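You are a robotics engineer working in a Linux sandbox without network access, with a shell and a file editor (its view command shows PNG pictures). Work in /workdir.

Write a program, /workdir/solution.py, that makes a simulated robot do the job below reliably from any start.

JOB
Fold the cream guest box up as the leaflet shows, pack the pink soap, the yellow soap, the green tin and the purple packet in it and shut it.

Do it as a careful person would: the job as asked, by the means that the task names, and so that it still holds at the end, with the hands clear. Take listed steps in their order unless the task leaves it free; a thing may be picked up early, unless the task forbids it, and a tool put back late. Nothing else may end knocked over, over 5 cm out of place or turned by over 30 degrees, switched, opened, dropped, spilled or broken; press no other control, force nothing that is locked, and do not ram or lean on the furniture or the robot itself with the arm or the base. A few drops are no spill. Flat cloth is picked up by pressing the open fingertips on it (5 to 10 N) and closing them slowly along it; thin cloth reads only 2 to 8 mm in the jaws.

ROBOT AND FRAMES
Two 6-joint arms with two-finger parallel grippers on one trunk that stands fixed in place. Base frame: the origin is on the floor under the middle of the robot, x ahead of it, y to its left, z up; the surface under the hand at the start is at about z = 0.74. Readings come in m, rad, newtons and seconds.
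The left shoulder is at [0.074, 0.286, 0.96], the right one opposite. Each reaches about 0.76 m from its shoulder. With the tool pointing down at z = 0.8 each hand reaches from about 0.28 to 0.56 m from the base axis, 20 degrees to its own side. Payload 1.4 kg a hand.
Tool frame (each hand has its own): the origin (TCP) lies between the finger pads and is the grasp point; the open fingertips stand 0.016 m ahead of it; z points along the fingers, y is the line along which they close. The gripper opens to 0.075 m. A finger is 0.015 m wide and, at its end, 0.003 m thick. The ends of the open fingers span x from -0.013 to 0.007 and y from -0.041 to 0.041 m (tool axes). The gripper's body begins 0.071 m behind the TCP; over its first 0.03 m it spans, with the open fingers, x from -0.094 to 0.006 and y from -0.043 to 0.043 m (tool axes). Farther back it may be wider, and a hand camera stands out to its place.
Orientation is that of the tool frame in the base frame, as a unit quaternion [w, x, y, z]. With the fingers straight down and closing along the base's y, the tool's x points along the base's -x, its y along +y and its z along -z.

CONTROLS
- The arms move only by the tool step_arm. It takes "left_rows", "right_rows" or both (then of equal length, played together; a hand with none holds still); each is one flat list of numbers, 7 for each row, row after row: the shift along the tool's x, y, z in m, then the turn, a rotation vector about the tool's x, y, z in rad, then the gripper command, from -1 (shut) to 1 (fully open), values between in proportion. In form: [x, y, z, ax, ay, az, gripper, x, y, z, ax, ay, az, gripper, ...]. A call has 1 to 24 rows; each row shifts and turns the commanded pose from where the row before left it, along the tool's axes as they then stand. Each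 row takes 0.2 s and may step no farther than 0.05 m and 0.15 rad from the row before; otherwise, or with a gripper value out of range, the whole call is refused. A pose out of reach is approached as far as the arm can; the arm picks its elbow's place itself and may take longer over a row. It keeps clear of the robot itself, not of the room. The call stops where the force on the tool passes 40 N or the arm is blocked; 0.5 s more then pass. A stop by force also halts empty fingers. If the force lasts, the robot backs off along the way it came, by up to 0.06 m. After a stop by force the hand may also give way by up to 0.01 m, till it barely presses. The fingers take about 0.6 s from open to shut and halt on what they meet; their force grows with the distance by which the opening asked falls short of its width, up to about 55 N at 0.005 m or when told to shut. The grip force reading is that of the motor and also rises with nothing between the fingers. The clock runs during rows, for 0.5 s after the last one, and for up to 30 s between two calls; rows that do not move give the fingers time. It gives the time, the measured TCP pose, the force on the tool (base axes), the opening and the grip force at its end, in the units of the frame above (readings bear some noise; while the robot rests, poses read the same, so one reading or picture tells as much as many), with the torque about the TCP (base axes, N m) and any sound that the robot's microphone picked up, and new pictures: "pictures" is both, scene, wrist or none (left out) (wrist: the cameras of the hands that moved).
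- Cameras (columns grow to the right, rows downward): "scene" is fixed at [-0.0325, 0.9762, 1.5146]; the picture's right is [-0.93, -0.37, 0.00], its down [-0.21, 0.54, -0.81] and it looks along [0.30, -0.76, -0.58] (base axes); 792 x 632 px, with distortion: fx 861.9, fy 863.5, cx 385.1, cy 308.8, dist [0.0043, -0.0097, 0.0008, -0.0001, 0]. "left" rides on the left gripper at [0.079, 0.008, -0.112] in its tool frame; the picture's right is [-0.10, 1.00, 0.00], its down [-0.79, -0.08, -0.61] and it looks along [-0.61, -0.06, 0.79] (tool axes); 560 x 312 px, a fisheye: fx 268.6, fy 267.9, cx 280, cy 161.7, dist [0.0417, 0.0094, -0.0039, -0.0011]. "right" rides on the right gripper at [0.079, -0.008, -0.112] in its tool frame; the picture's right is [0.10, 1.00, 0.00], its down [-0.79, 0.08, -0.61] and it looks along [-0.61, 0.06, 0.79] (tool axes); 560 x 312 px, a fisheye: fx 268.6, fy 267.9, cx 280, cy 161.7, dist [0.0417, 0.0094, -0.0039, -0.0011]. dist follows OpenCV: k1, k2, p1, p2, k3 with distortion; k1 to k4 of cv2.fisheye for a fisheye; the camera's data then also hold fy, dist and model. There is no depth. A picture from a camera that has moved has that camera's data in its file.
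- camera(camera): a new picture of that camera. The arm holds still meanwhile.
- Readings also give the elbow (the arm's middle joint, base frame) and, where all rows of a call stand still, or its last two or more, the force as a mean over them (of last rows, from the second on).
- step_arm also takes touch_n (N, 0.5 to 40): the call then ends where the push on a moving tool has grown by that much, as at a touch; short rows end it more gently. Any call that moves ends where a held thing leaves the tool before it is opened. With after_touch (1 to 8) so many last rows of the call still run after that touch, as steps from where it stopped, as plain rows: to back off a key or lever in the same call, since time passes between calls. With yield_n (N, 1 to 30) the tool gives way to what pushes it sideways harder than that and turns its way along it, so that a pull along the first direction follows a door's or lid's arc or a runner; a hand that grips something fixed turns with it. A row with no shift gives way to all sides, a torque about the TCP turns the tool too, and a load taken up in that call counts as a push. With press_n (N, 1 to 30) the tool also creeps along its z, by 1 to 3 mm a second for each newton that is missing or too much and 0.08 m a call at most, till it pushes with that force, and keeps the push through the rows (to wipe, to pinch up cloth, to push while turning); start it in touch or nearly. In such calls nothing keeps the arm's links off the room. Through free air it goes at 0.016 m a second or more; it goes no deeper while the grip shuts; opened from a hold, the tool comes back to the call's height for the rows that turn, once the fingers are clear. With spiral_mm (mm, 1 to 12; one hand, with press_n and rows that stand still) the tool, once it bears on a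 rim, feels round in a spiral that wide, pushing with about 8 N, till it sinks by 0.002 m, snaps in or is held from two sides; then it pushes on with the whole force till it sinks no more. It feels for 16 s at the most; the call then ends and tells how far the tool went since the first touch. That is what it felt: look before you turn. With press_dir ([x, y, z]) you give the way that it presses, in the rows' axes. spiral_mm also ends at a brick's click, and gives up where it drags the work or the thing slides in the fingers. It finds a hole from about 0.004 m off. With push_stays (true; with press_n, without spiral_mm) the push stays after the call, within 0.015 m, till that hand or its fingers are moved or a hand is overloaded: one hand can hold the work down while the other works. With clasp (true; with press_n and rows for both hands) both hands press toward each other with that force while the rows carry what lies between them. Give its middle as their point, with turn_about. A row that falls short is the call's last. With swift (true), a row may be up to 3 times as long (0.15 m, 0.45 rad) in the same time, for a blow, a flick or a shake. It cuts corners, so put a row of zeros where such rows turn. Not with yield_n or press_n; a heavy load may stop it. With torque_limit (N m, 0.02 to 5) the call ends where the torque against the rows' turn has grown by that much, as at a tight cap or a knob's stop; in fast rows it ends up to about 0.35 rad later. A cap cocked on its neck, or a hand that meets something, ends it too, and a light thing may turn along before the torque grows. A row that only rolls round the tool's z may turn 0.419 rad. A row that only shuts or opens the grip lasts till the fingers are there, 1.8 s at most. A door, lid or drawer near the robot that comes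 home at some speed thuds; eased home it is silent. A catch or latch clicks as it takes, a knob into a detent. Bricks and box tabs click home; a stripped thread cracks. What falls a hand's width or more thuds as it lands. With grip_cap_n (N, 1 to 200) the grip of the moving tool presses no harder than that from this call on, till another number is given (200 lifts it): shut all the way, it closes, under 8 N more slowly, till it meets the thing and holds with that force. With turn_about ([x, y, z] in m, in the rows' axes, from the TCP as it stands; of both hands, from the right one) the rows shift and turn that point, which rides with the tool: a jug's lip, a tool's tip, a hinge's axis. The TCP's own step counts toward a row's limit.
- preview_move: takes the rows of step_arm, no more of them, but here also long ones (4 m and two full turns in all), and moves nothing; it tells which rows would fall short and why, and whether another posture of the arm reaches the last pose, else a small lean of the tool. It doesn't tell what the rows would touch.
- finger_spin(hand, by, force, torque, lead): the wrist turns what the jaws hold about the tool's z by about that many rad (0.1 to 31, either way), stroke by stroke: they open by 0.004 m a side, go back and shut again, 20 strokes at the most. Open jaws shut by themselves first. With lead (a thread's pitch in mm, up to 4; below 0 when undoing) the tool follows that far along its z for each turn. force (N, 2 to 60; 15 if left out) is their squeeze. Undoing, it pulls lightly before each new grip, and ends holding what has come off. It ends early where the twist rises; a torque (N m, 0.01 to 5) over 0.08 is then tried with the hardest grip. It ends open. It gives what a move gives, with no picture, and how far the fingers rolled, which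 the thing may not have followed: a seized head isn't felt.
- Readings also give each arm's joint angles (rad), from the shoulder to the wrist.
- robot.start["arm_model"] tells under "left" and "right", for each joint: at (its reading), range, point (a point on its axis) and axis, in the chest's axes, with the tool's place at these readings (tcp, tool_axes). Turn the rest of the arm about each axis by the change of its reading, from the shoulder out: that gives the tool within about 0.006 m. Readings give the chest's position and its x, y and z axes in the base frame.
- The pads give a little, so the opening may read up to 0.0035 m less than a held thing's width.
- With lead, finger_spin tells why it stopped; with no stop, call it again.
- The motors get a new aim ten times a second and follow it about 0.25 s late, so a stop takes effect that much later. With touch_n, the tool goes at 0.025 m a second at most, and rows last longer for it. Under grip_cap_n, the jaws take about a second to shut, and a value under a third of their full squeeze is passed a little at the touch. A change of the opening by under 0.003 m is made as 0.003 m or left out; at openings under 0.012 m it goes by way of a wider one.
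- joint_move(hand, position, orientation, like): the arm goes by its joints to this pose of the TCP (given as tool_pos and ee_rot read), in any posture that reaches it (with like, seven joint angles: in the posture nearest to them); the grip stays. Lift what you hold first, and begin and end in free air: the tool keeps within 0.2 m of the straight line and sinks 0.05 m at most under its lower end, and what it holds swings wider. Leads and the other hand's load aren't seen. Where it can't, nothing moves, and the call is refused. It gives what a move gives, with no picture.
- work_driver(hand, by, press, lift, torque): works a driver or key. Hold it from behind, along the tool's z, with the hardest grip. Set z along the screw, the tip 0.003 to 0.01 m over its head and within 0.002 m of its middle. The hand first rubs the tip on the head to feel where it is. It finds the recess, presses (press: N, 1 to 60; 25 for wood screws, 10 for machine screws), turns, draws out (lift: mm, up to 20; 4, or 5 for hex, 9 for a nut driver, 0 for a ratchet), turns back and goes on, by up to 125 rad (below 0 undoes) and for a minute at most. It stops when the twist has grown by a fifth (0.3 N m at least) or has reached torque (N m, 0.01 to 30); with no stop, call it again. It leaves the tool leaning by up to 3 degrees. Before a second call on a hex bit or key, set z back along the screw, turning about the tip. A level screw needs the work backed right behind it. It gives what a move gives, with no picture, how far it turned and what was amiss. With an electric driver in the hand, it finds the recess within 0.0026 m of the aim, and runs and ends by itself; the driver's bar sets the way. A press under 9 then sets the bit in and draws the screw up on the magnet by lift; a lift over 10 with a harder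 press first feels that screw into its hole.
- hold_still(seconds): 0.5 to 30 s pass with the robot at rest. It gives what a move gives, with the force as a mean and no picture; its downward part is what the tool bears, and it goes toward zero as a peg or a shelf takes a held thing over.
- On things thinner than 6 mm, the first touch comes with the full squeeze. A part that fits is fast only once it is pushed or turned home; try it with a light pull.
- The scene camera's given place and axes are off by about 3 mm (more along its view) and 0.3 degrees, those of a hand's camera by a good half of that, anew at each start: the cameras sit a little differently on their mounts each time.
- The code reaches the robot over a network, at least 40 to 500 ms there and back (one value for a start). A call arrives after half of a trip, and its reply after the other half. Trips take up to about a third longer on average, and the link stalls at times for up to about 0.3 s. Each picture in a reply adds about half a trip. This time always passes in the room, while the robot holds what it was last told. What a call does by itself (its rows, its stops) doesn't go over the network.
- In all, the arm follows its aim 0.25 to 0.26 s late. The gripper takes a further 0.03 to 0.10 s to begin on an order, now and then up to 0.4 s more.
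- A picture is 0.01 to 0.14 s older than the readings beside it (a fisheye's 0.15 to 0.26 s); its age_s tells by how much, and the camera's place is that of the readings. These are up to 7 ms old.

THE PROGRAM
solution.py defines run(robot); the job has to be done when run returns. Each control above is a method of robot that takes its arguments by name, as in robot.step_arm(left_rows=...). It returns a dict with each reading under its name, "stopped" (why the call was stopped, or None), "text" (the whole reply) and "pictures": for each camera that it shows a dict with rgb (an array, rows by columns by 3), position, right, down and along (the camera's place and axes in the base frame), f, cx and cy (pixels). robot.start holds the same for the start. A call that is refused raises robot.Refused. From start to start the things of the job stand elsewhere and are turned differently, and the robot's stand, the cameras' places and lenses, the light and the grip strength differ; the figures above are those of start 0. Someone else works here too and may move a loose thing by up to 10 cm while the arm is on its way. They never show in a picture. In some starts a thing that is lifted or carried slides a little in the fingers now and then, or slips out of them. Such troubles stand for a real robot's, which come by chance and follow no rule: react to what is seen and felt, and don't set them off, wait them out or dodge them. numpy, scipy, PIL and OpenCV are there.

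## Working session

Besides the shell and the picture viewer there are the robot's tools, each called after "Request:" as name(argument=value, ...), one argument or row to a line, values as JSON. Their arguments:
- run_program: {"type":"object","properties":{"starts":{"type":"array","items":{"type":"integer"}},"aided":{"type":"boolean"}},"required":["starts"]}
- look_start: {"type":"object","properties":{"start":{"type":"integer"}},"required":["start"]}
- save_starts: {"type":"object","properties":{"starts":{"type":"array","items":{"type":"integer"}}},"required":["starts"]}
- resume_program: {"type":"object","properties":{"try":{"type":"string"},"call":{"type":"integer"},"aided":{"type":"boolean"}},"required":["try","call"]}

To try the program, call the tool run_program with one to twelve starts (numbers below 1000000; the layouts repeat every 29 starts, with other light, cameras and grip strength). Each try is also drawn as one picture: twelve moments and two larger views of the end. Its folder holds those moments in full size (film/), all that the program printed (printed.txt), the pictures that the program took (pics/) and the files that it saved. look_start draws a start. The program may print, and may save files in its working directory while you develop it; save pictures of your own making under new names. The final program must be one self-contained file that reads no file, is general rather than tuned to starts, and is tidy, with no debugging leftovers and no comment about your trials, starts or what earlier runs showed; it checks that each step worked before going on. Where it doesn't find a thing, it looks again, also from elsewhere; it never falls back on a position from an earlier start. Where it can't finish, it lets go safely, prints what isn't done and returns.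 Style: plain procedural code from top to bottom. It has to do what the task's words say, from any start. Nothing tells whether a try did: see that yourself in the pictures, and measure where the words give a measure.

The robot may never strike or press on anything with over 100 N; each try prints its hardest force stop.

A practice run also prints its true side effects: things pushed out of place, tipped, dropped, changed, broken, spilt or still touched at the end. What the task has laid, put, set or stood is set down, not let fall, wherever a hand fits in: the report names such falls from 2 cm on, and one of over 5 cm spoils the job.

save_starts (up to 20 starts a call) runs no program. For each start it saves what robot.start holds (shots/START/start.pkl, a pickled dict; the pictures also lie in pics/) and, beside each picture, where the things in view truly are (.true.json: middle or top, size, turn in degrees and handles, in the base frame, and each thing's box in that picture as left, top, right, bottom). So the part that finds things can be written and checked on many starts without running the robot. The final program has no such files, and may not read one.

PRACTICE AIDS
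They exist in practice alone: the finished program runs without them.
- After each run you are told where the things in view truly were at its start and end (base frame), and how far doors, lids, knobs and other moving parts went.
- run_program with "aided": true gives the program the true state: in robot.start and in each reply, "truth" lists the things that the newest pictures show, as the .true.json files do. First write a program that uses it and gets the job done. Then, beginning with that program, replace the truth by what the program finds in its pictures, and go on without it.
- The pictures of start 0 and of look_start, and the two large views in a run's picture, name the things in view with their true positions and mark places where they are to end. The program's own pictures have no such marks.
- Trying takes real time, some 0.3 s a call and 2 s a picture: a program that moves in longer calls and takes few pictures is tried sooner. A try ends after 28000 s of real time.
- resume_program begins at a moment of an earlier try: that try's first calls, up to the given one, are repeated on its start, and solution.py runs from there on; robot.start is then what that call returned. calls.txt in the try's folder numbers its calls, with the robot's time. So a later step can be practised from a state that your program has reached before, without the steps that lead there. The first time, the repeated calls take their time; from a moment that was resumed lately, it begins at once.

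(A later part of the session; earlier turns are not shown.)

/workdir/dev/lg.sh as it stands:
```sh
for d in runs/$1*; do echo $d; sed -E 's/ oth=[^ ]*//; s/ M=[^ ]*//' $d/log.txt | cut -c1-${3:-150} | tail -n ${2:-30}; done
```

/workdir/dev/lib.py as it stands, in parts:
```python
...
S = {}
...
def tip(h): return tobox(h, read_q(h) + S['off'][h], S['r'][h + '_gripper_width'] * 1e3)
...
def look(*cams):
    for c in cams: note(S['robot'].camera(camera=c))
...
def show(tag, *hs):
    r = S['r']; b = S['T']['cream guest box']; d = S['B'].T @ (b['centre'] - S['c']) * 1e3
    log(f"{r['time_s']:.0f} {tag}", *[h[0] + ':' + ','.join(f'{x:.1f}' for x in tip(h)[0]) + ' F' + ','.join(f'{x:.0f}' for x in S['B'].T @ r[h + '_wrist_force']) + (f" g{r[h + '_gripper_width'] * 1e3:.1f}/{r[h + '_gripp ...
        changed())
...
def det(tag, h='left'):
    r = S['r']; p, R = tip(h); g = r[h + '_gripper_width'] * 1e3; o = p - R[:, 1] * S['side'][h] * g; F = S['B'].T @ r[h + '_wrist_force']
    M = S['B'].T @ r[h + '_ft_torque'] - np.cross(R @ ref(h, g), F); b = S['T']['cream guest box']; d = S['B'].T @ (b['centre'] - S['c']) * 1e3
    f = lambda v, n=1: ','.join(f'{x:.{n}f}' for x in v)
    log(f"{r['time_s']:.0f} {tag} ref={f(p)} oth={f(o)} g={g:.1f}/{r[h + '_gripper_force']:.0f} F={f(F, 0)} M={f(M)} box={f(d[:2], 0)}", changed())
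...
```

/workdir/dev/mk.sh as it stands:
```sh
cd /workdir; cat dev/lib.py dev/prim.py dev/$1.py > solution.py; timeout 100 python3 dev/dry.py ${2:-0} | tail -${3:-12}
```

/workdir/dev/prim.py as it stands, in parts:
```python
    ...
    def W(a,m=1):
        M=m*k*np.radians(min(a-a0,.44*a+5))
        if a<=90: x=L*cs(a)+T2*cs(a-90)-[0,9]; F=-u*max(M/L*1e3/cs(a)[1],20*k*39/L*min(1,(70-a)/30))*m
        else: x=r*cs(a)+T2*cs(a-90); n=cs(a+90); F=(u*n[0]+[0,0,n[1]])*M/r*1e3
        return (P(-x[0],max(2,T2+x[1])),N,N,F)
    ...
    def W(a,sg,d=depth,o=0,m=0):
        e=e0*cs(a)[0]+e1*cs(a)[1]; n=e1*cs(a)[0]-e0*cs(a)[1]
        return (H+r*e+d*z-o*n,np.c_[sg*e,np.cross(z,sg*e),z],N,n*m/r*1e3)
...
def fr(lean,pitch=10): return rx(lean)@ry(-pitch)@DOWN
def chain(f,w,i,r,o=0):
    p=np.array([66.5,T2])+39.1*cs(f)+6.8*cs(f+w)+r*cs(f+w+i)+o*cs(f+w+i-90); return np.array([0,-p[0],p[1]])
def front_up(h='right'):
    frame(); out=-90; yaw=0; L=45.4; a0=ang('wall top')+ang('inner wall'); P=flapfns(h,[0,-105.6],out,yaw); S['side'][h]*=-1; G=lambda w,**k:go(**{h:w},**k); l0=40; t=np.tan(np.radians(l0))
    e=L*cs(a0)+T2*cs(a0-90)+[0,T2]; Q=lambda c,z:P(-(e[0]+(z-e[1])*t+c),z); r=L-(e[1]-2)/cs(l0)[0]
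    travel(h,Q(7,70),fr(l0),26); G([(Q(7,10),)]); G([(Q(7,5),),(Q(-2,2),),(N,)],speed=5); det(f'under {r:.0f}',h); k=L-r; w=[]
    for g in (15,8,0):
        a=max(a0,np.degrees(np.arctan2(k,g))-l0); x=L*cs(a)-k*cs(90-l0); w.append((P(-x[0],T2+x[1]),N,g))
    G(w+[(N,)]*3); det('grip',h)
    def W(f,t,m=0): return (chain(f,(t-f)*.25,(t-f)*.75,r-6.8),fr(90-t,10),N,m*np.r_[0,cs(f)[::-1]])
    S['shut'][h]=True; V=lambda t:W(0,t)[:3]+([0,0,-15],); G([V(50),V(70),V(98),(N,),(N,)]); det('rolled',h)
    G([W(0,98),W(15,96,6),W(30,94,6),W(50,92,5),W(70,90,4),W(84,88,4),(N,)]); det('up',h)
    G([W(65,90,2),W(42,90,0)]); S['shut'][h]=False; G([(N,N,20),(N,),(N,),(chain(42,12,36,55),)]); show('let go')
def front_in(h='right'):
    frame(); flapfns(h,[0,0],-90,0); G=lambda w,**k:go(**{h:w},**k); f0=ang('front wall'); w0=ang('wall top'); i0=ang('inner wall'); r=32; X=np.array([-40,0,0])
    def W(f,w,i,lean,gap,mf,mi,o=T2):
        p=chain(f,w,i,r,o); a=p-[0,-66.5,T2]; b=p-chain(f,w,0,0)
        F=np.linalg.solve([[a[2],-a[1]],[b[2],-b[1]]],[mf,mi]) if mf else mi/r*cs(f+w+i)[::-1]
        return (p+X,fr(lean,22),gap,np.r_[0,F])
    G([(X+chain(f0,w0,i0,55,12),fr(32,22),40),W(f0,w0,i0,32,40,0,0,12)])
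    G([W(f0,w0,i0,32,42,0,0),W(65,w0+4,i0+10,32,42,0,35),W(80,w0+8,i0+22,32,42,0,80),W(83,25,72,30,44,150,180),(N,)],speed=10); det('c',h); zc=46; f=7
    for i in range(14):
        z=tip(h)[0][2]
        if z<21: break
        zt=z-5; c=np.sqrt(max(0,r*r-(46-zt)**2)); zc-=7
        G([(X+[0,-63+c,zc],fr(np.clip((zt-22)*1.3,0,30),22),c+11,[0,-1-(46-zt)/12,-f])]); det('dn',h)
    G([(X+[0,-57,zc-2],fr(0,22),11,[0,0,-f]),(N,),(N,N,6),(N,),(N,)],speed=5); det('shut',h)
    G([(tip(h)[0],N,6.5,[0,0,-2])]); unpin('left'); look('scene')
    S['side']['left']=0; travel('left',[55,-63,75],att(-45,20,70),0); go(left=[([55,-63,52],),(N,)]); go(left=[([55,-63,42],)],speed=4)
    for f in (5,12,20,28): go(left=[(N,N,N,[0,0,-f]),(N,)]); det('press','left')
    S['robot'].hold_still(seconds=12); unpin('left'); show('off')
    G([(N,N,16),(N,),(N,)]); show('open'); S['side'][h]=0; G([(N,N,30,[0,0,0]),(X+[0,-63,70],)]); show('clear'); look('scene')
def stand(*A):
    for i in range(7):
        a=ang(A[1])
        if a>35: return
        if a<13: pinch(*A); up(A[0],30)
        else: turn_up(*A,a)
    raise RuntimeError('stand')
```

```bash
cd /workdir && sed -i 's/,22),/,15),/g; s/att(-45,20,70)/att(-30,26,75)/; s/\[55,-63/[60,-63/g' dev/prim.py && sed -i "s/S\['side'\]\['left'\]=0; travel('left',\[60,-63,75\]/S['side']['left']=0; travel('left',[60,-10,75],att(-30,26,75),0); travel('left',[60,-63,75]/" dev/prim.py && sh dev/mk.sh e8 6
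```

```text
call 14 arms,shelfL,shelfR,tableL,tableR [46.3 83.3  0.5 48.  67.5] [array([-20. ,  15. ,   2.7]), array([-40. , -33.3,  32. ])]
call 15 arms,shelfL,shelfR,tableL,tableR [37.3 83.3  4.  48.  73.7] [array([-20. ,  15. ,   2.7]), array([-40. , -37.3,  25. ])]
call 16 arms,shelfL,shelfR,tableL,tableR [33.7 83.3  6.8 48.  74.1] [array([-20. ,  15. ,   2.7]), array([-40. , -44.3,  18. ])]
call 19 arms,shelfL,shelfR,tableL,tableR [ 5.5 85.5 17.6 48.  72.1] [array([-20.,  15.,  70.]), array([-40., -57.,  16.])]
q [array([ 11.,  30., 107.,  44.,  62.,   6.]), array([ 56.,  51.,  80.,  42., 101.,  61.])] apart 6
call 20 arms,shelfL,shelfR,tableL,tableR [  5.5 137.6  17.6 116.6  72.1] [array([ 60., -10.,  75.]), array([-40., -57.,  16.])]
call 21 arms,shelfL,shelfR,tableL,tableR [ -1.5 206.9  17.6 120.6  72.1] [array([ 60., -63.,  75.]), array([-40., -57.,  16.])]
call 28 arms,shelfL,shelfR,tableL,tableR [  1.3 187.4  17.6  87.6  72.1] [array([ 60., -63.,  70.]), array([-40., -57.,  16.])]
call 29 arms,shelfL,shelfR,tableL,tableR [  4.8 205.5  18.8 115.6  72.1] [array([ 60., -63.,  70.]), array([-40., -57.,  16.])]
call 30 arms,shelfL,shelfR,tableL,tableR [  4.8 205.5  21.5 115.6  72.1] [array([ 60., -63.,  70.]), array([-40., -63.,  70.])]
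q [array([ 22.,  53.,  64.,  65.,  61., -13.]), array([ 55.,  44.,  77.,  51., 101.,  60.])] apart 26
calls 30 time 55
```

```bash
cd /workdir && python3 - <<'E'
s=open('dev/prim.py').read()
s=s.replace("+([0,0,-15],); G([V(50),V(70),V(98),(N,),(N,)])","+([0,0,-20],); U=lambda t:(chain(0,t-14,14,r-6.8),fr(90-t,10),N,[0,1,0]); G([U(55),U(74),(N,)]); det('wt',h); G([V(74),V(102),(N,),(N,)])").replace("(t-f)*.25,(t-f)*.75","(t-f)*.5,(t-f)*.5").replace("chain(42,12,36,55)","chain(42,24,24,55)")
s=s.replace("X=np.array([-40,0,0])","X=np.array([-10,0,0])").replace(",15),",",20),").replace("W(65,w0+4,i0+10,32,42,0,35),W(80,w0+8,i0+22,32,42,0,80),W(83,25,72,30,44,150,180)","W(65,w0+6,i0+6,32,42,0,35),W(80,w0+12,i0+12,32,42,0,80),W(83,55,45,30,44,150,180)")
s=s.replace("zc=46; f=7","zc=44; f=7").replace("(46-zt)","(43-zt)").replace("-63+c,zc","-61+c,zc").replace("c+11,","c+12,")
i=s.index("    G([(X+[0,-57,zc-2]"); j=s.index('def stand')
s=s[:i]+'''    G([(X+[0,-57,tip(h)[0][2]-3],fr(0,20),11,[0,0,-5]),(N,),(N,N,3),(N,),(N,)],speed=5); det('shut',h)
    G([(N,N,N,[0,0,-1]),(N,N,16),(N,),(N,)]); show('open'); S['side'][h]=0; G([(N,N,30,[0,0,0]),(N,)]); show('wide'); G([(X+[0,-63,70],)]); show('clear'); look('scene')
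'''+s[j:]
open('dev/prim.py','w').write(s)
E
sh dev/mk.sh e8 6
```

```text
q [array([44., 17., 91., 72., 90., 44.]), array([25.,  5., 89., 86., 90., 25.])] apart 104
q [array([ 11.,  46., 113.,  27.,  73.,   4.]), array([ 54.,  45.,  76.,  48., 105.,  58.])] apart 46
calls 21 time 40
```

Request:
resume_program(
  try="045_start6",
  call=81,
  aided=true,
)

```text
start 6: the program ran to its end; ended at 257 s after 21 calls; force stops 1, the hardest at 45 N; side effects: guest box roll is still touched; picture: runs/046_start6/film.png
truly, at the start (base frame, m): cream guest box middle [0.41, 0.105, 0.741], turned 7.0 degrees; pink soap middle [0.299, -0.165, 0.756], turned -81.0 degrees; cream guest box inside top [0.409, 0.107, 0.743], turned 7.0 degrees; yellow soap middle [0.313, -0.248, 0.756], turned -81.0 degrees; green tin middle [0.374, -0.153, 0.755], turned -81.0 degrees; purple packet middle [0.388, -0.236, 0.756], turned -81.0 degrees; cream guest box left side middle [0.304, 0.093, 0.741], turned to 0.0 degrees (shut 90.0, open 0.0); cream guest box left front ear middle [0.315, 0.006, 0.741], turned to -0.0 degrees (shut 90.0, open 0.0); cream guest box left back ear middle [0.294, 0.178, 0.741], turned to 0.0 degrees (shut 90.0, open 0.0); cream guest box front wall middle [0.42, 0.02, 0.741], turned to -0.0 degrees (shut 90.0, open 0.0); cream guest box wall top middle [0.422, -0.003, 0.741], turned to -0.0 degrees (shut 90.0, open 0.0); cream guest box inner wall middle [0.425, -0.025, 0.741], turned to 0.0 degrees (shut 90.0, open 0.0); cream guest box back wall middle [0.399, 0.191, 0.741], turned to -0.0 degrees (shut 90.0, open 0.0); cherry wood tray middle [0.343, -0.2, 0.746], turned -81.0 degrees; cream guest box left lid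 wing middle [0.294, 0.262, 0.741], turned to 0.0 degrees (shut 90.0, open 0.0); cream guest box lid middle [0.39, 0.271, 0.741], turned to 0.0 degrees (shut 90.0, open 0.0)
truly, at the end (base frame, m): cream guest box middle [0.367, 0.148, 0.742], turned -6.0 degrees; cream guest box inside top [0.367, 0.15, 0.743], turned -6.0 degrees; green tin middle [0.374, -0.153, 0.755], turned -81.0 degrees; purple packet middle [0.388, -0.236, 0.756], turned -81.0 degrees; cream guest box front wall middle [0.359, 0.07, 0.757], turned to 51.4 degrees (shut 90.0, open 0.0); cream guest box wall top middle [0.358, 0.057, 0.776], turned to 23.7 degrees (shut 90.0, open 0.0); cream guest box inner wall middle [0.359, 0.065, 0.796], turned to 42.4 degrees (shut 90.0, open 0.0); cream guest box left front ear middle [0.296, 0.089, 0.764], turned to 82.7 degrees (shut 90.0, open 0.0); cream guest box left side middle [0.279, 0.157, 0.761], turned to 83.3 degrees (shut 90.0, open 0.0); cream guest box left back ear middle [0.307, 0.22, 0.763], turned to 83.0 degrees (shut 90.0, open 0.0); cream guest box right front ear middle [0.425, 0.075, 0.764], turned to 81.5 degrees (shut 90.0, open 0.0); cream guest box back wall middle [0.376, 0.234, 0.741], turned to 0.1 degrees (shut 90.0, open 0.0); cream guest box right back ear middle [0.441, 0.21, 0.763], turned to 76.9 degrees (shut 90.0, open 0.0); cream guest box right side middle [0.456, 0.139, 0.761], turned to 83.3 degrees (shut 90.0, open 0.0); cream guest box lid middle [0.383, 0.315, 0.742], turned to 0.0 degrees (shut 90.0, open 0.0); cream guest box left lid wing middle [0.288, 0.326, 0.742], turned to 0.1 degrees (shut 90.0, open 0.0)
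truly, parts that move: cream guest box left side turns from 90 (shut) to 0 (open) degrees: 0 at the start, 0 to 90.3 on the way, 83.3 at the end; cream guest box left front ear turns from 90 (shut) to 0 (open) degrees: -0 at the start, -1.1 to 146.1 on the way, 82.7 at the end; cream guest box left back ear turns from 90 (shut) to 0 (open) degrees: 0 at the start, -1.2 to 147.1 on the way, 83 at the end; cream guest box front wall turns from 90 (shut) to 0 (open) degrees: -0 at the start, -4.1 to 91.7 on the way, 51.4 at the end; cream guest box wall top turns from 90 (shut) to 0 (open) degrees: -0 at the start, -0.6 to 48.8 on the way, 23.7 at the end; cream guest box inner wall turns from 90 (shut) to 0 (open) degrees: 0 at the start, -0.7 to 70.5 on the way, 42.4 at the end; cream guest box back wall turns from 90 (shut) to 0 (open) degrees: -0 at the start, -0.2 to 1 on the way, 0.1 at the end; cream guest box left lid wing turns from 90 (shut) to 0 (open) degrees: 0 at the start, 0 to 0.1 on the way, 0.1 at the end
```

```bash
cd /workdir && sh dev/lg.sh 046 45 170
```

```text
runs/046_start6
230 pin l:-19.3,17.4,4.2 F0,1,26 LS=81 RS=83 lfe=82 rfe=78 lbe=83 rbe=77 WT=11
235 under 36 ref=1.4,-144.7,2.7 g=27.0/0 F=-1,-1,1 box=0,0 
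237 grip ref=-0.0,-132.0,27.8 g=2.9/16 F=-1,-2,1 box=0,0 FW=6 WT=28 IW=13
239 wt ref=-0.5,-119.7,37.7 g=2.5/15 F=-2,-3,2 box=0,0 FW=8 WT=49 IW=15
242 rolled ref=-0.6,-106.9,31.3 g=2.2/51 F=-0,-2,18 box=0,0 FW=-0 WT=32 IW=70
245 up ref=-1.7,-84.7,70.1 g=2.2/51 F=1,-3,-2 box=0,0 RS=80 rfe=83 FW=66 WT=15 IW=10
248 let go rfe=78 FW=31 WT=24 IW=32
253 c ref=-10.4,-39.1,44.0 g=43.2/1 F=0,-1,6 box=0,0 RS=81 lfe=90 rfe=103 FW=86 WT=45 IW=57
254 dn ref=-10.5,-35.1,39.8 g=43.2/1 F=-2,-3,9 box=0,0 RS=84 lfe=98 rfe=111 FW=92
255 dn ref=-10.5,-35.5,38.8 g=42.8/1 F=-2,-4,12 box=0,0 IW=60
255 dn ref=-10.5,-35.2,37.9 g=42.8/0 F=-1,-5,15 box=0,0 IW=62
256 dn ref=-9.7,-32.7,35.5 g=42.8/0 F=-2,-5,16 box=0,0 RS=86 IW=64
   !! ['stopped in row 1 (right hand): the force on the tool passed its limit at 45 N (the readings are from after the stop); the commanded pose is now the measured one']
ERR stopped
```

```bash
cd /workdir && ls && ls dev runs | head -150 && wc dev/*.py
```

```text
dev
pics
runs
shots
solution.py
start0
v
dev:
ana.py
ana2.py
ana3.py
ana4.py
base.py
chk.py
dry.py
e1.py
e2.py
e3.py
e4.py
e5.py
e6.py
e7.py
e8.py
fitcal.py
kin.py
lg.sh
lib.py
mk.sh
mont.py
prim.py
reach.py
vis0.py

runs:
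003_start0
004_start0
004_start26
004_start6
004_start7
005_start0
006_start6
007_start6
008_start6
009_start6
010_start6
011_start6
012_start26
013_start0
013_start6
014_start0
015_start0
016_start26
017_start26
018_start26
019_start0
020_start0
021_start0
021_start7
022_start0
023_start0
024_start0
024_start7
025_start0
025_start7
026_start0
026_start7
027_start0
027_start7
028_start0
029_start0
030_start0
030_start7
031_start0
031_start7
032_start6
032_start7
033_start0
033_start7
034_start7
035_start0
035_start7
036_start0
036_start7
037_start0
038_start0
039_start0
039_start6
040_start6
041_start0
042_start6
043_start6
044_start6
045_start6
046_start6
   27    87  1761 dev/ana.py
   27   121  1877 dev/ana2.py
   15    57   870 dev/ana3.py
   19    53  1167 dev/ana4.py
   36   274  1855 dev/base.py
   13    46   796 dev/chk.py
   33   180  2693 dev/dry.py
   22    52  1329 dev/e1.py
   23    58  1238 dev/e2.py
   30    74  1528 dev/e3.py
   31   109  1873 dev/e4.py
   82   293  5873 dev/e5.py
   12    33   709 dev/e6.py
    9    35   679 dev/e7.py
    4     9   143 dev/e8.py
   69   218  5089 dev/fitcal.py
   32   247  1670 dev/kin.py
  169  1879 12389 dev/lib.py
   10    45   620 dev/mont.py
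  133   480  9076 dev/prim.py
   18    48   622 dev/reach.py
   19    47   907 dev/vis0.py
  833  4445 54764 total
```

```bash
cd /workdir && cat dev/lib.py
```

```text
import numpy as np, cv2, time, pickle
from scipy.spatial.transform import Rotation as Rot
np.set_printoptions(precision=1, suppress=True, linewidth=200)
S = {}
HANDS = ('left', 'right')
def quat(q): return Rot.from_quat([q[1], q[2], q[3], q[0]]).as_matrix()
def rv(v): return Rot.from_rotvec(v).as_matrix()
def rz(d): return rv([0, 0, np.radians(d)])
def ry(d): return rv([0, np.radians(d), 0])
def rx(d): return rv([np.radians(d), 0, 0])
DOWN = np.diag([-1., 1, -1])
TIP = np.array([0.002, 0, 0.016])
def log(*a):
    with open('log.txt', 'a') as f: print(*a, file=f)
JN = [0, 1, 3, 4, 5, 6]
def skew(a): return np.array([[0, -a[2], a[1]], [a[2], 0, -a[0]], [-a[1], a[0], 0]])
def load_arms(st):
    arms = {}
    c = np.array(st['chest position']); A = np.array(st['chest axes']).T
    for h, m in st['arm_model'].items():
        ax = np.array(m['axis'])[JN] @ A.T; ax /= np.linalg.norm(ax, axis=1)[:, None]
        K = np.array([skew(a) for a in ax])
        arms[h] = dict(at=np.array(m['at'])[JN], rng=np.array(m['range'])[JN], pt=np.array(m['point'])[JN] @ A.T + c, ax=ax, K=K, K2=K @ K,
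                       tcp=A @ np.array(m['tcp']) + c, R=Rot.from_matrix(A @ np.array(m['tool_axes']).T).as_matrix())
    return arms
def fk(arm, q):
    R = np.eye(3); t = np.zeros(3); pts = []; axs = []
    d = q - arm['at']
    E = np.eye(3) + np.sin(d)[:, None, None] * arm['K'] + (1 - np.cos(d))[:, None, None] * arm['K2']
    for i in range(6):
        p = R @ arm['pt'][i] + t
        pts.append(p); axs.append(R @ arm['ax'][i])
        R = R @ E[i]; t = p - R @ arm['pt'][i]
    return R @ arm['tcp'] + t, R @ arm['R'], np.array(pts), np.array(axs)
def ik(arm, p, R, q):
    q = np.array(q, float)
    for it in range(60):
        p1, R1, pts, axs = fk(arm, q)
        e = np.r_[p - p1, 0.2 * Rot.from_matrix(R @ R1.T).as_rotvec()]
        if np.linalg.norm(e) < 2e-5: break
        J = np.vstack([np.cross(axs, p1 - pts).T, 0.2 * axs.T])
        dq = np.linalg.solve(J.T @ J + 1e-5 * np.eye(6), J.T @ e)
        q = q + dq * min(1, 0.4 / np.abs(dq).max()); q[2] = max(q[2], -0.1)
    margin = min((q - arm['rng'][:, 0]).min(), (arm['rng'][:, 1] - q).min())
    return q, (margin if np.linalg.norm(e) < 1e-3 else -9)
Q0 = np.array([0, 0.5, 1.3, 1.0, 1.57, 0])
CAL = {0.377: dict(left=[-4.4, 1.4, 5.5, -50.3, 0.5, 44.3, -10.2, -1.1, 0.5, 2.2, -18.0], right=[-2.2, -0.9, 8.0, -95.9, -2.7, -24.8, -20.1, -0.1, 2.1, -12.5, -20.5]),
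       0.41: dict(left=[6.7, -5.7, 7.0, -75.3, 37.1, -1.9, -15.5, -4.3, 1.1, 6.6, -11.4], right=[9.6, -12.6, 4.8, 7.9, 28.3, 12.8, 4.8, -0.6, -1.7, -8.6, -10.3]),
       0.461: dict(left=[-11.6, -9.2, 5.5, -7.3, -36.6, -11.3, -0.3, 0.2, -2.1, 6.6, -8.9], right=[5.5, -8.4, 4.5, 30.5, 28.7, -42.3, 9.1, 2.9, -1.9, -6.1, -12.9]),
       0.403: dict(left=[-8.5, 0.9, 7.2, -22.8, -8.3, -13.4, -3.5, -4.0, -0.1, 8.4, -18.5], right=[0.9, -3.6, 5.0, -5.2, -17.0, -2.1, 2.9, -4.2, -2.1, -8.5, -16.6])}
FLEX = np.array([0, .74, .74, 5, 5, 0]) / 1e3; PLAY = np.array([1.5, .6, .5, .3, 0, 0]) / 1e3
def sag(arm, q):
    p, R, pts, axs = fk(arm, q)
    cm = np.array([(pts[1] + pts[2]) / 2, (pts[2] + pts[3]) / 2, pts[3], pts[4], pts[5] + R[:, 2] * 0.03]); w = 9.81 * np.array([1.47, 0.98, 0.47, 0.4, 0.7])
    lever = np.array([w[max(j - 1, 0):] @ (cm[max(j - 1, 0):] - pts[j]) for j in range(6)])
    return FLEX * (lever[:, 0] * axs[:, 1] - lever[:, 1] * axs[:, 0])
def true_arm(arm, y):
    Rb = rv([y[9], y[10], 0]); o = arm['pt'][0]; ax = arm['ax'] @ Rb.T; K = np.array([skew(a) for a in ax])
    return dict(arm, at=arm['at'] - y[:6], pt=(arm['pt'] - o) @ Rb.T + o + y[6:9], ax=ax, K=K, K2=K @ K, tcp=Rb @ (arm['tcp'] - o) + o + y[6:9], R=Rb @ arm['R'])
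KP = np.array([80, 80, 80, 10, 10, 10.]); LAG = np.array([2.2, 6.5, 5, 3.5, 4, 4.5]) / 1e3
def read_q(h):
    r = S['r']; return ik(S['arm'][h], np.array(r[h + '_tool_pos']), quat(r[h + '_ee_rot']), np.array(r[h + '_joint angles'])[JN])[0]
def init(robot):
    key = [t for t in robot.start['truth'] if t['name'] == 'cream guest box'][0]['centre'][0]; key = globals().get('KEY', key); S['key'] = key
    S['robot'] = robot; S['r'] = robot.start; S['arm'] = load_arms(robot.start)
    S['cmd'] = {h: (np.array(S['r'][h + '_tool_pos']), quat(S['r'][h + '_ee_rot'])) for h in HANDS}
    S['gap'] = {h: S['r'][h + '_gripper_width'] * 1e3 for h in HANDS}
    S['true'] = {h: true_arm(S['arm'][h], np.array(CAL[key][h]) / 1e3) for h in HANDS}
    S['off'] = {h: sag(S['arm'][h], read_q(h)) for h in HANDS}
    S['q'] = {h: read_q(h) + S['off'][h] for h in HANDS}
    S['F'] = {h: np.zeros(3) for h in HANDS}; S['s'] = {h: np.zeros(6) for h in HANDS}; S['trace'] = []
    S['side'] = {h: 0 for h in HANDS}; S['shut'] = {h: False for h in HANDS}; S['T'] = {}; note(robot.start); frame()
def note(r):
    for t in r.get('truth', []): S['T'][t['name'].replace('cream guest box ', '')] = t
def frame():
    b = S['T']['cream guest box']; S['c'] = np.array(b['centre'][:2] + [0.74]); S['B'] = rz(b['yaw'])
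def ref(h, gap): return TIP + [0, S['side'][h] * gap / 2e3, 0]
def tobox(h, q, gap):
    p, R = fk(S['true'][h], q)[:2]; return S['B'].T @ (p + R @ ref(h, gap) - S['c']) * 1e3, S['B'].T @ R
def aim(h): return tobox(h, S['q'][h], S['gap'][h])
def tip(h): return tobox(h, read_q(h) + S['off'][h], S['r'][h + '_gripper_width'] * 1e3)
def att(yaw, lean=0, toward=0):
    """yaw: heading of the finger's wide side; the body leans by lean toward that heading"""
    return rz(toward) @ ry(lean) @ rz(yaw - toward) @ DOWN
def go(speed=36, turn=7.5, pics=None, cap=None, **paths):
    """paths: hand=[(p, R, gap), ...] in the box frame; None keeps a value"""
    K = max(len(v) for v in paths.values()); cur = {h: (*aim(h), S['gap'][h], S['F'][h]) for h in paths}; rows = {h: [] for h in paths}; S['plan'] = {h: [] for h in paths}
    for k in range(K):
        nxt = {}
        for h, v in paths.items():
            w = (tuple(v[min(k, len(v) - 1)]) + (None, None, None))[:4]
            nxt[h] = tuple(c if x is None else np.array(x, float) for c, x in zip(cur[h], w))
        W = {h: Rot.from_matrix(cur[h][1].T @ nxt[h][1]).as_rotvec() for h in paths}
        n = int(np.ceil(max(max(np.linalg.norm(nxt[h][0] - cur[h][0]) / speed, np.degrees(np.linalg.norm(W[h])) / turn + .6 * np.linalg.norm(((nxt[h][3] - cur[h][3]) @ cur[h][1])[:2]), np.linalg.norm((nxt[h][3] - cur[h][3]) @ cur[h][1] / [2.5, 2.5, 6]), 1) for h in paths)))
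        for h in paths:
            worst = 9
            for i in range(1, n + 1):
                s = i / n; S['gap'][h] = float(cur[h][2] * (1 - s) + nxt[h][2] * s); t = ref(h, S['gap'][h]); R = S['B'] @ cur[h][1] @ rv(W[h] * s); p = S['c'] + S['B'] @ (cur[h][0] * (1 - s) + nxt[h][0] * s) / 1e3 - R @ t
                q, m = ik(S['true'][h], p, R, S['q'][h]); S['s'][h] = np.clip(S['s'][h] + (q - S['q'][h]) / 0.004, -1, 1); S['q'][h] = q; S['plan'][h].append(q)
                S['F'][h] = cur[h][3] * (1 - s) + nxt[h][3] * s; _, _, pts, axs = fk(S['true'][h], q)
                tau = np.cross(axs, p + R @ t - pts) @ (S['B'] @ S['F'][h]); S['off'][h] = sag(S['arm'][h], q) - FLEX * tau - PLAY * S['s'][h]
                qc = q - S['off'][h] + tau / KP + LAG * S['s'][h]; rg = S['arm'][h]['rng']
                worst = min(worst, m if m == -9 else min((qc - rg[:, 0]).min(), (rg[:, 1] - qc).min()))
                pc, Rc = fk(S['arm'][h], qc)[:2]; p0, R0 = S['cmd'][h]
                rows[h].append([*(R0.T @ (pc - p0)), *Rot.from_matrix(R0.T @ Rc).as_rotvec(), -1 if S['shut'][h] else np.clip(S['gap'][h] / 37.5 - 1, -1, 1)])
                S['cmd'][h] = (pc, Rc)
            if worst < 0.0:
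                S['lim'] = S.get('lim', 0) + 1
                if S['lim'] < 4 or type(S['robot']).__name__ == 'Fake': log('LIMIT', h, nxt[h][0], round(worst, 2), np.degrees(qc).round())
                elif worst < -0.2: raise RuntimeError('limit')
        cur = nxt
    N = len(rows[h])
    for i in range(0, N, 24):
        kw = {h + '_rows': [float(x) for r in rows[h][i:i + 24] for x in r] for h in paths}
        if pics and i + 24 >= N: kw['pictures'] = pics
        if cap: kw['grip_cap_n'] = cap
        S['r'] = S['robot'].step_arm(**kw); note(S['r'])
        for g in paths: S['trace'].append(dict(h=g, qc=ik(S['arm'][g], *S['cmd'][g], S['q'][g])[0], qd=S['q'][g] - S['off'][g], q=read_q(g), s=S['s'][g], F=S['F'][g], W=np.r_[S['r'][g + '_wrist_force'], S['r'][g + '_ft_torque']], t=S['r']['time_s']))
        extra = [l for l in S['r']['text'].split('\n') if not l.startswith(('time_s', 'left_', 'right_', 'chest', 'stops so')) and 'joints allow' not in l]
        if extra or S['r']['stopped']: log('   !!', extra)
        if 'out of reach' in S['r']['text']: S['lost'] = S.get('lost', set()) | set(paths)
        if S['r']['stopped']:
            for g in paths:
                S['cmd'][g] = (np.array(S['r'][g + '_tool_pos']), quat(S['r'][g + '_ee_rot'])); S['q'][g] = read_q(g) + S['off'][g]; S['F'][g] = np.zeros(3)
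            S['stops'] = S.get('stops', 0) + 1
            if S['stops'] > 0: raise RuntimeError('stopped')
            return False
    return True
def run(robot):
    init(robot)
    try: main(robot)
    except RuntimeError as e: log('ERR', e)
N = None
def look(*cams):
    for c in cams: note(S['robot'].camera(camera=c))
SHORT = {'left side': 'LS', 'right side': 'RS', 'left front ear': 'lfe', 'right front ear': 'rfe', 'left back ear': 'lbe', 'right back ear': 'rbe', 'front wall': 'FW', 'wall top': 'WT', 'inner wall': 'IW', 'back wall': 'BW', 'lid': 'LID', 'left lid wing': 'lw', 'right lid wing': 'rw', 'lid flap': 'fl'}
def show(tag, *hs):
    r = S['r']; b = S['T']['cream guest box']; d = S['B'].T @ (b['centre'] - S['c']) * 1e3
    log(f"{r['time_s']:.0f} {tag}", *[h[0] + ':' + ','.join(f'{x:.1f}' for x in tip(h)[0]) + ' F' + ','.join(f'{x:.0f}' for x in S['B'].T @ r[h + '_wrist_force']) + (f" g{r[h + '_gripper_width'] * 1e3:.1f}/{r[h + '_gripper_force']:.0f}" if r[h + '_gripper_width'] > .001 else '') for h in hs], *(['box', d.round().astype(int), b['yaw'], b['tilt']] if abs(d).max() > 2.1 or abs(rz(b['yaw']) - S['B']).max() > .02 else []),
        changed())
def _line(a, b, r, n): return [[*p, r] for p in np.linspace(a, b, n)]
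def hand_balls(gap):
    b = _line([-44, 0, -165], [-44, 0, -110], 33, 3) + _line([-10, 0, -112], [70, 0, -112], 7, 6) + [[82, 0, -116, 17]]
    for y in (-25, 0, 25): b += _line([-78, y, -80], [-10, y, -80], 19, 4)
    for s in (-1, 1):
        for z, x0, t in ((13, -3, 3), (7, -9, 4), (0, -17, 5.5), (-10, -28, 7.5), (-20, -40, 11.5), (-32, -55, 17), (-52, -94, 23)):
            b += _line([x0 + t / 2, s * (gap + t) / 2, z], [6 - t / 2, s * (gap + t) / 2, z], t / 2, 5)
    return np.array(b) / 1e3
def balls(arm, q, gap):
    p, R, pts, axs = fk(arm, q); hb = hand_balls(gap)
    f = pts[3] - pts[2]; f /= np.linalg.norm(f); up = np.cross(f, axs[2]); w = p + R @ [-0.044, 0, -0.165]; o = pts[4] - w; o /= np.linalg.norm(o)
    b = _line(pts[1] * .3 + pts[2] * .7, pts[2], .045, 2) + _line(pts[2] + .058 * up + .015 * f, pts[3], .036, 8) + _line(pts[3] + .035 * o, w + .06 * o, .036, 3)
    return np.vstack([b, np.c_[hb[:, :3] @ R.T + p, hb[:, 3]]])
def apart(a, b): return (np.linalg.norm(a[:, None, :3] - b[None, :, :3], axis=2) - a[:, None, 3] - b[None, :, 3]).min()
def shelf(a): return (np.linalg.norm(np.maximum(abs(a[:, :3] - [0.04, 0, 0.83]) - [0.12, 0.43, 0.03], 0), axis=1) - a[:, 3])[2:].min()
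def cs(a): return np.array([np.cos(np.radians(a)), np.sin(np.radians(a))])
def ang(n): return S['T'][n]['now']
def det(tag, h='left'):
    r = S['r']; p, R = tip(h); g = r[h + '_gripper_width'] * 1e3; o = p - R[:, 1] * S['side'][h] * g; F = S['B'].T @ r[h + '_wrist_force']
    M = S['B'].T @ r[h + '_ft_torque'] - np.cross(R @ ref(h, g), F); b = S['T']['cream guest box']; d = S['B'].T @ (b['centre'] - S['c']) * 1e3
    f = lambda v, n=1: ','.join(f'{x:.{n}f}' for x in v)
    log(f"{r['time_s']:.0f} {tag} ref={f(p)} oth={f(o)} g={g:.1f}/{r[h + '_gripper_force']:.0f} F={f(F, 0)} M={f(M)} box={f(d[:2], 0)}", changed())
def fake(x,y,yaw):
    if type(S['robot']).__name__=='Fake': S['T']['cream guest box'].update(centre=[x,y,.741],yaw=yaw)
def changed():
    old = S.setdefault('old', {}); out = []
    for k, v in SHORT.items():
        if k in S['T'] and abs(S['T'][k]['now'] - old.get(k, 0)) > 1.4: old[k] = S['T'][k]['now']; out.append(f'{v}={old[k]:.0f}')
    return ' '.join(out)
```

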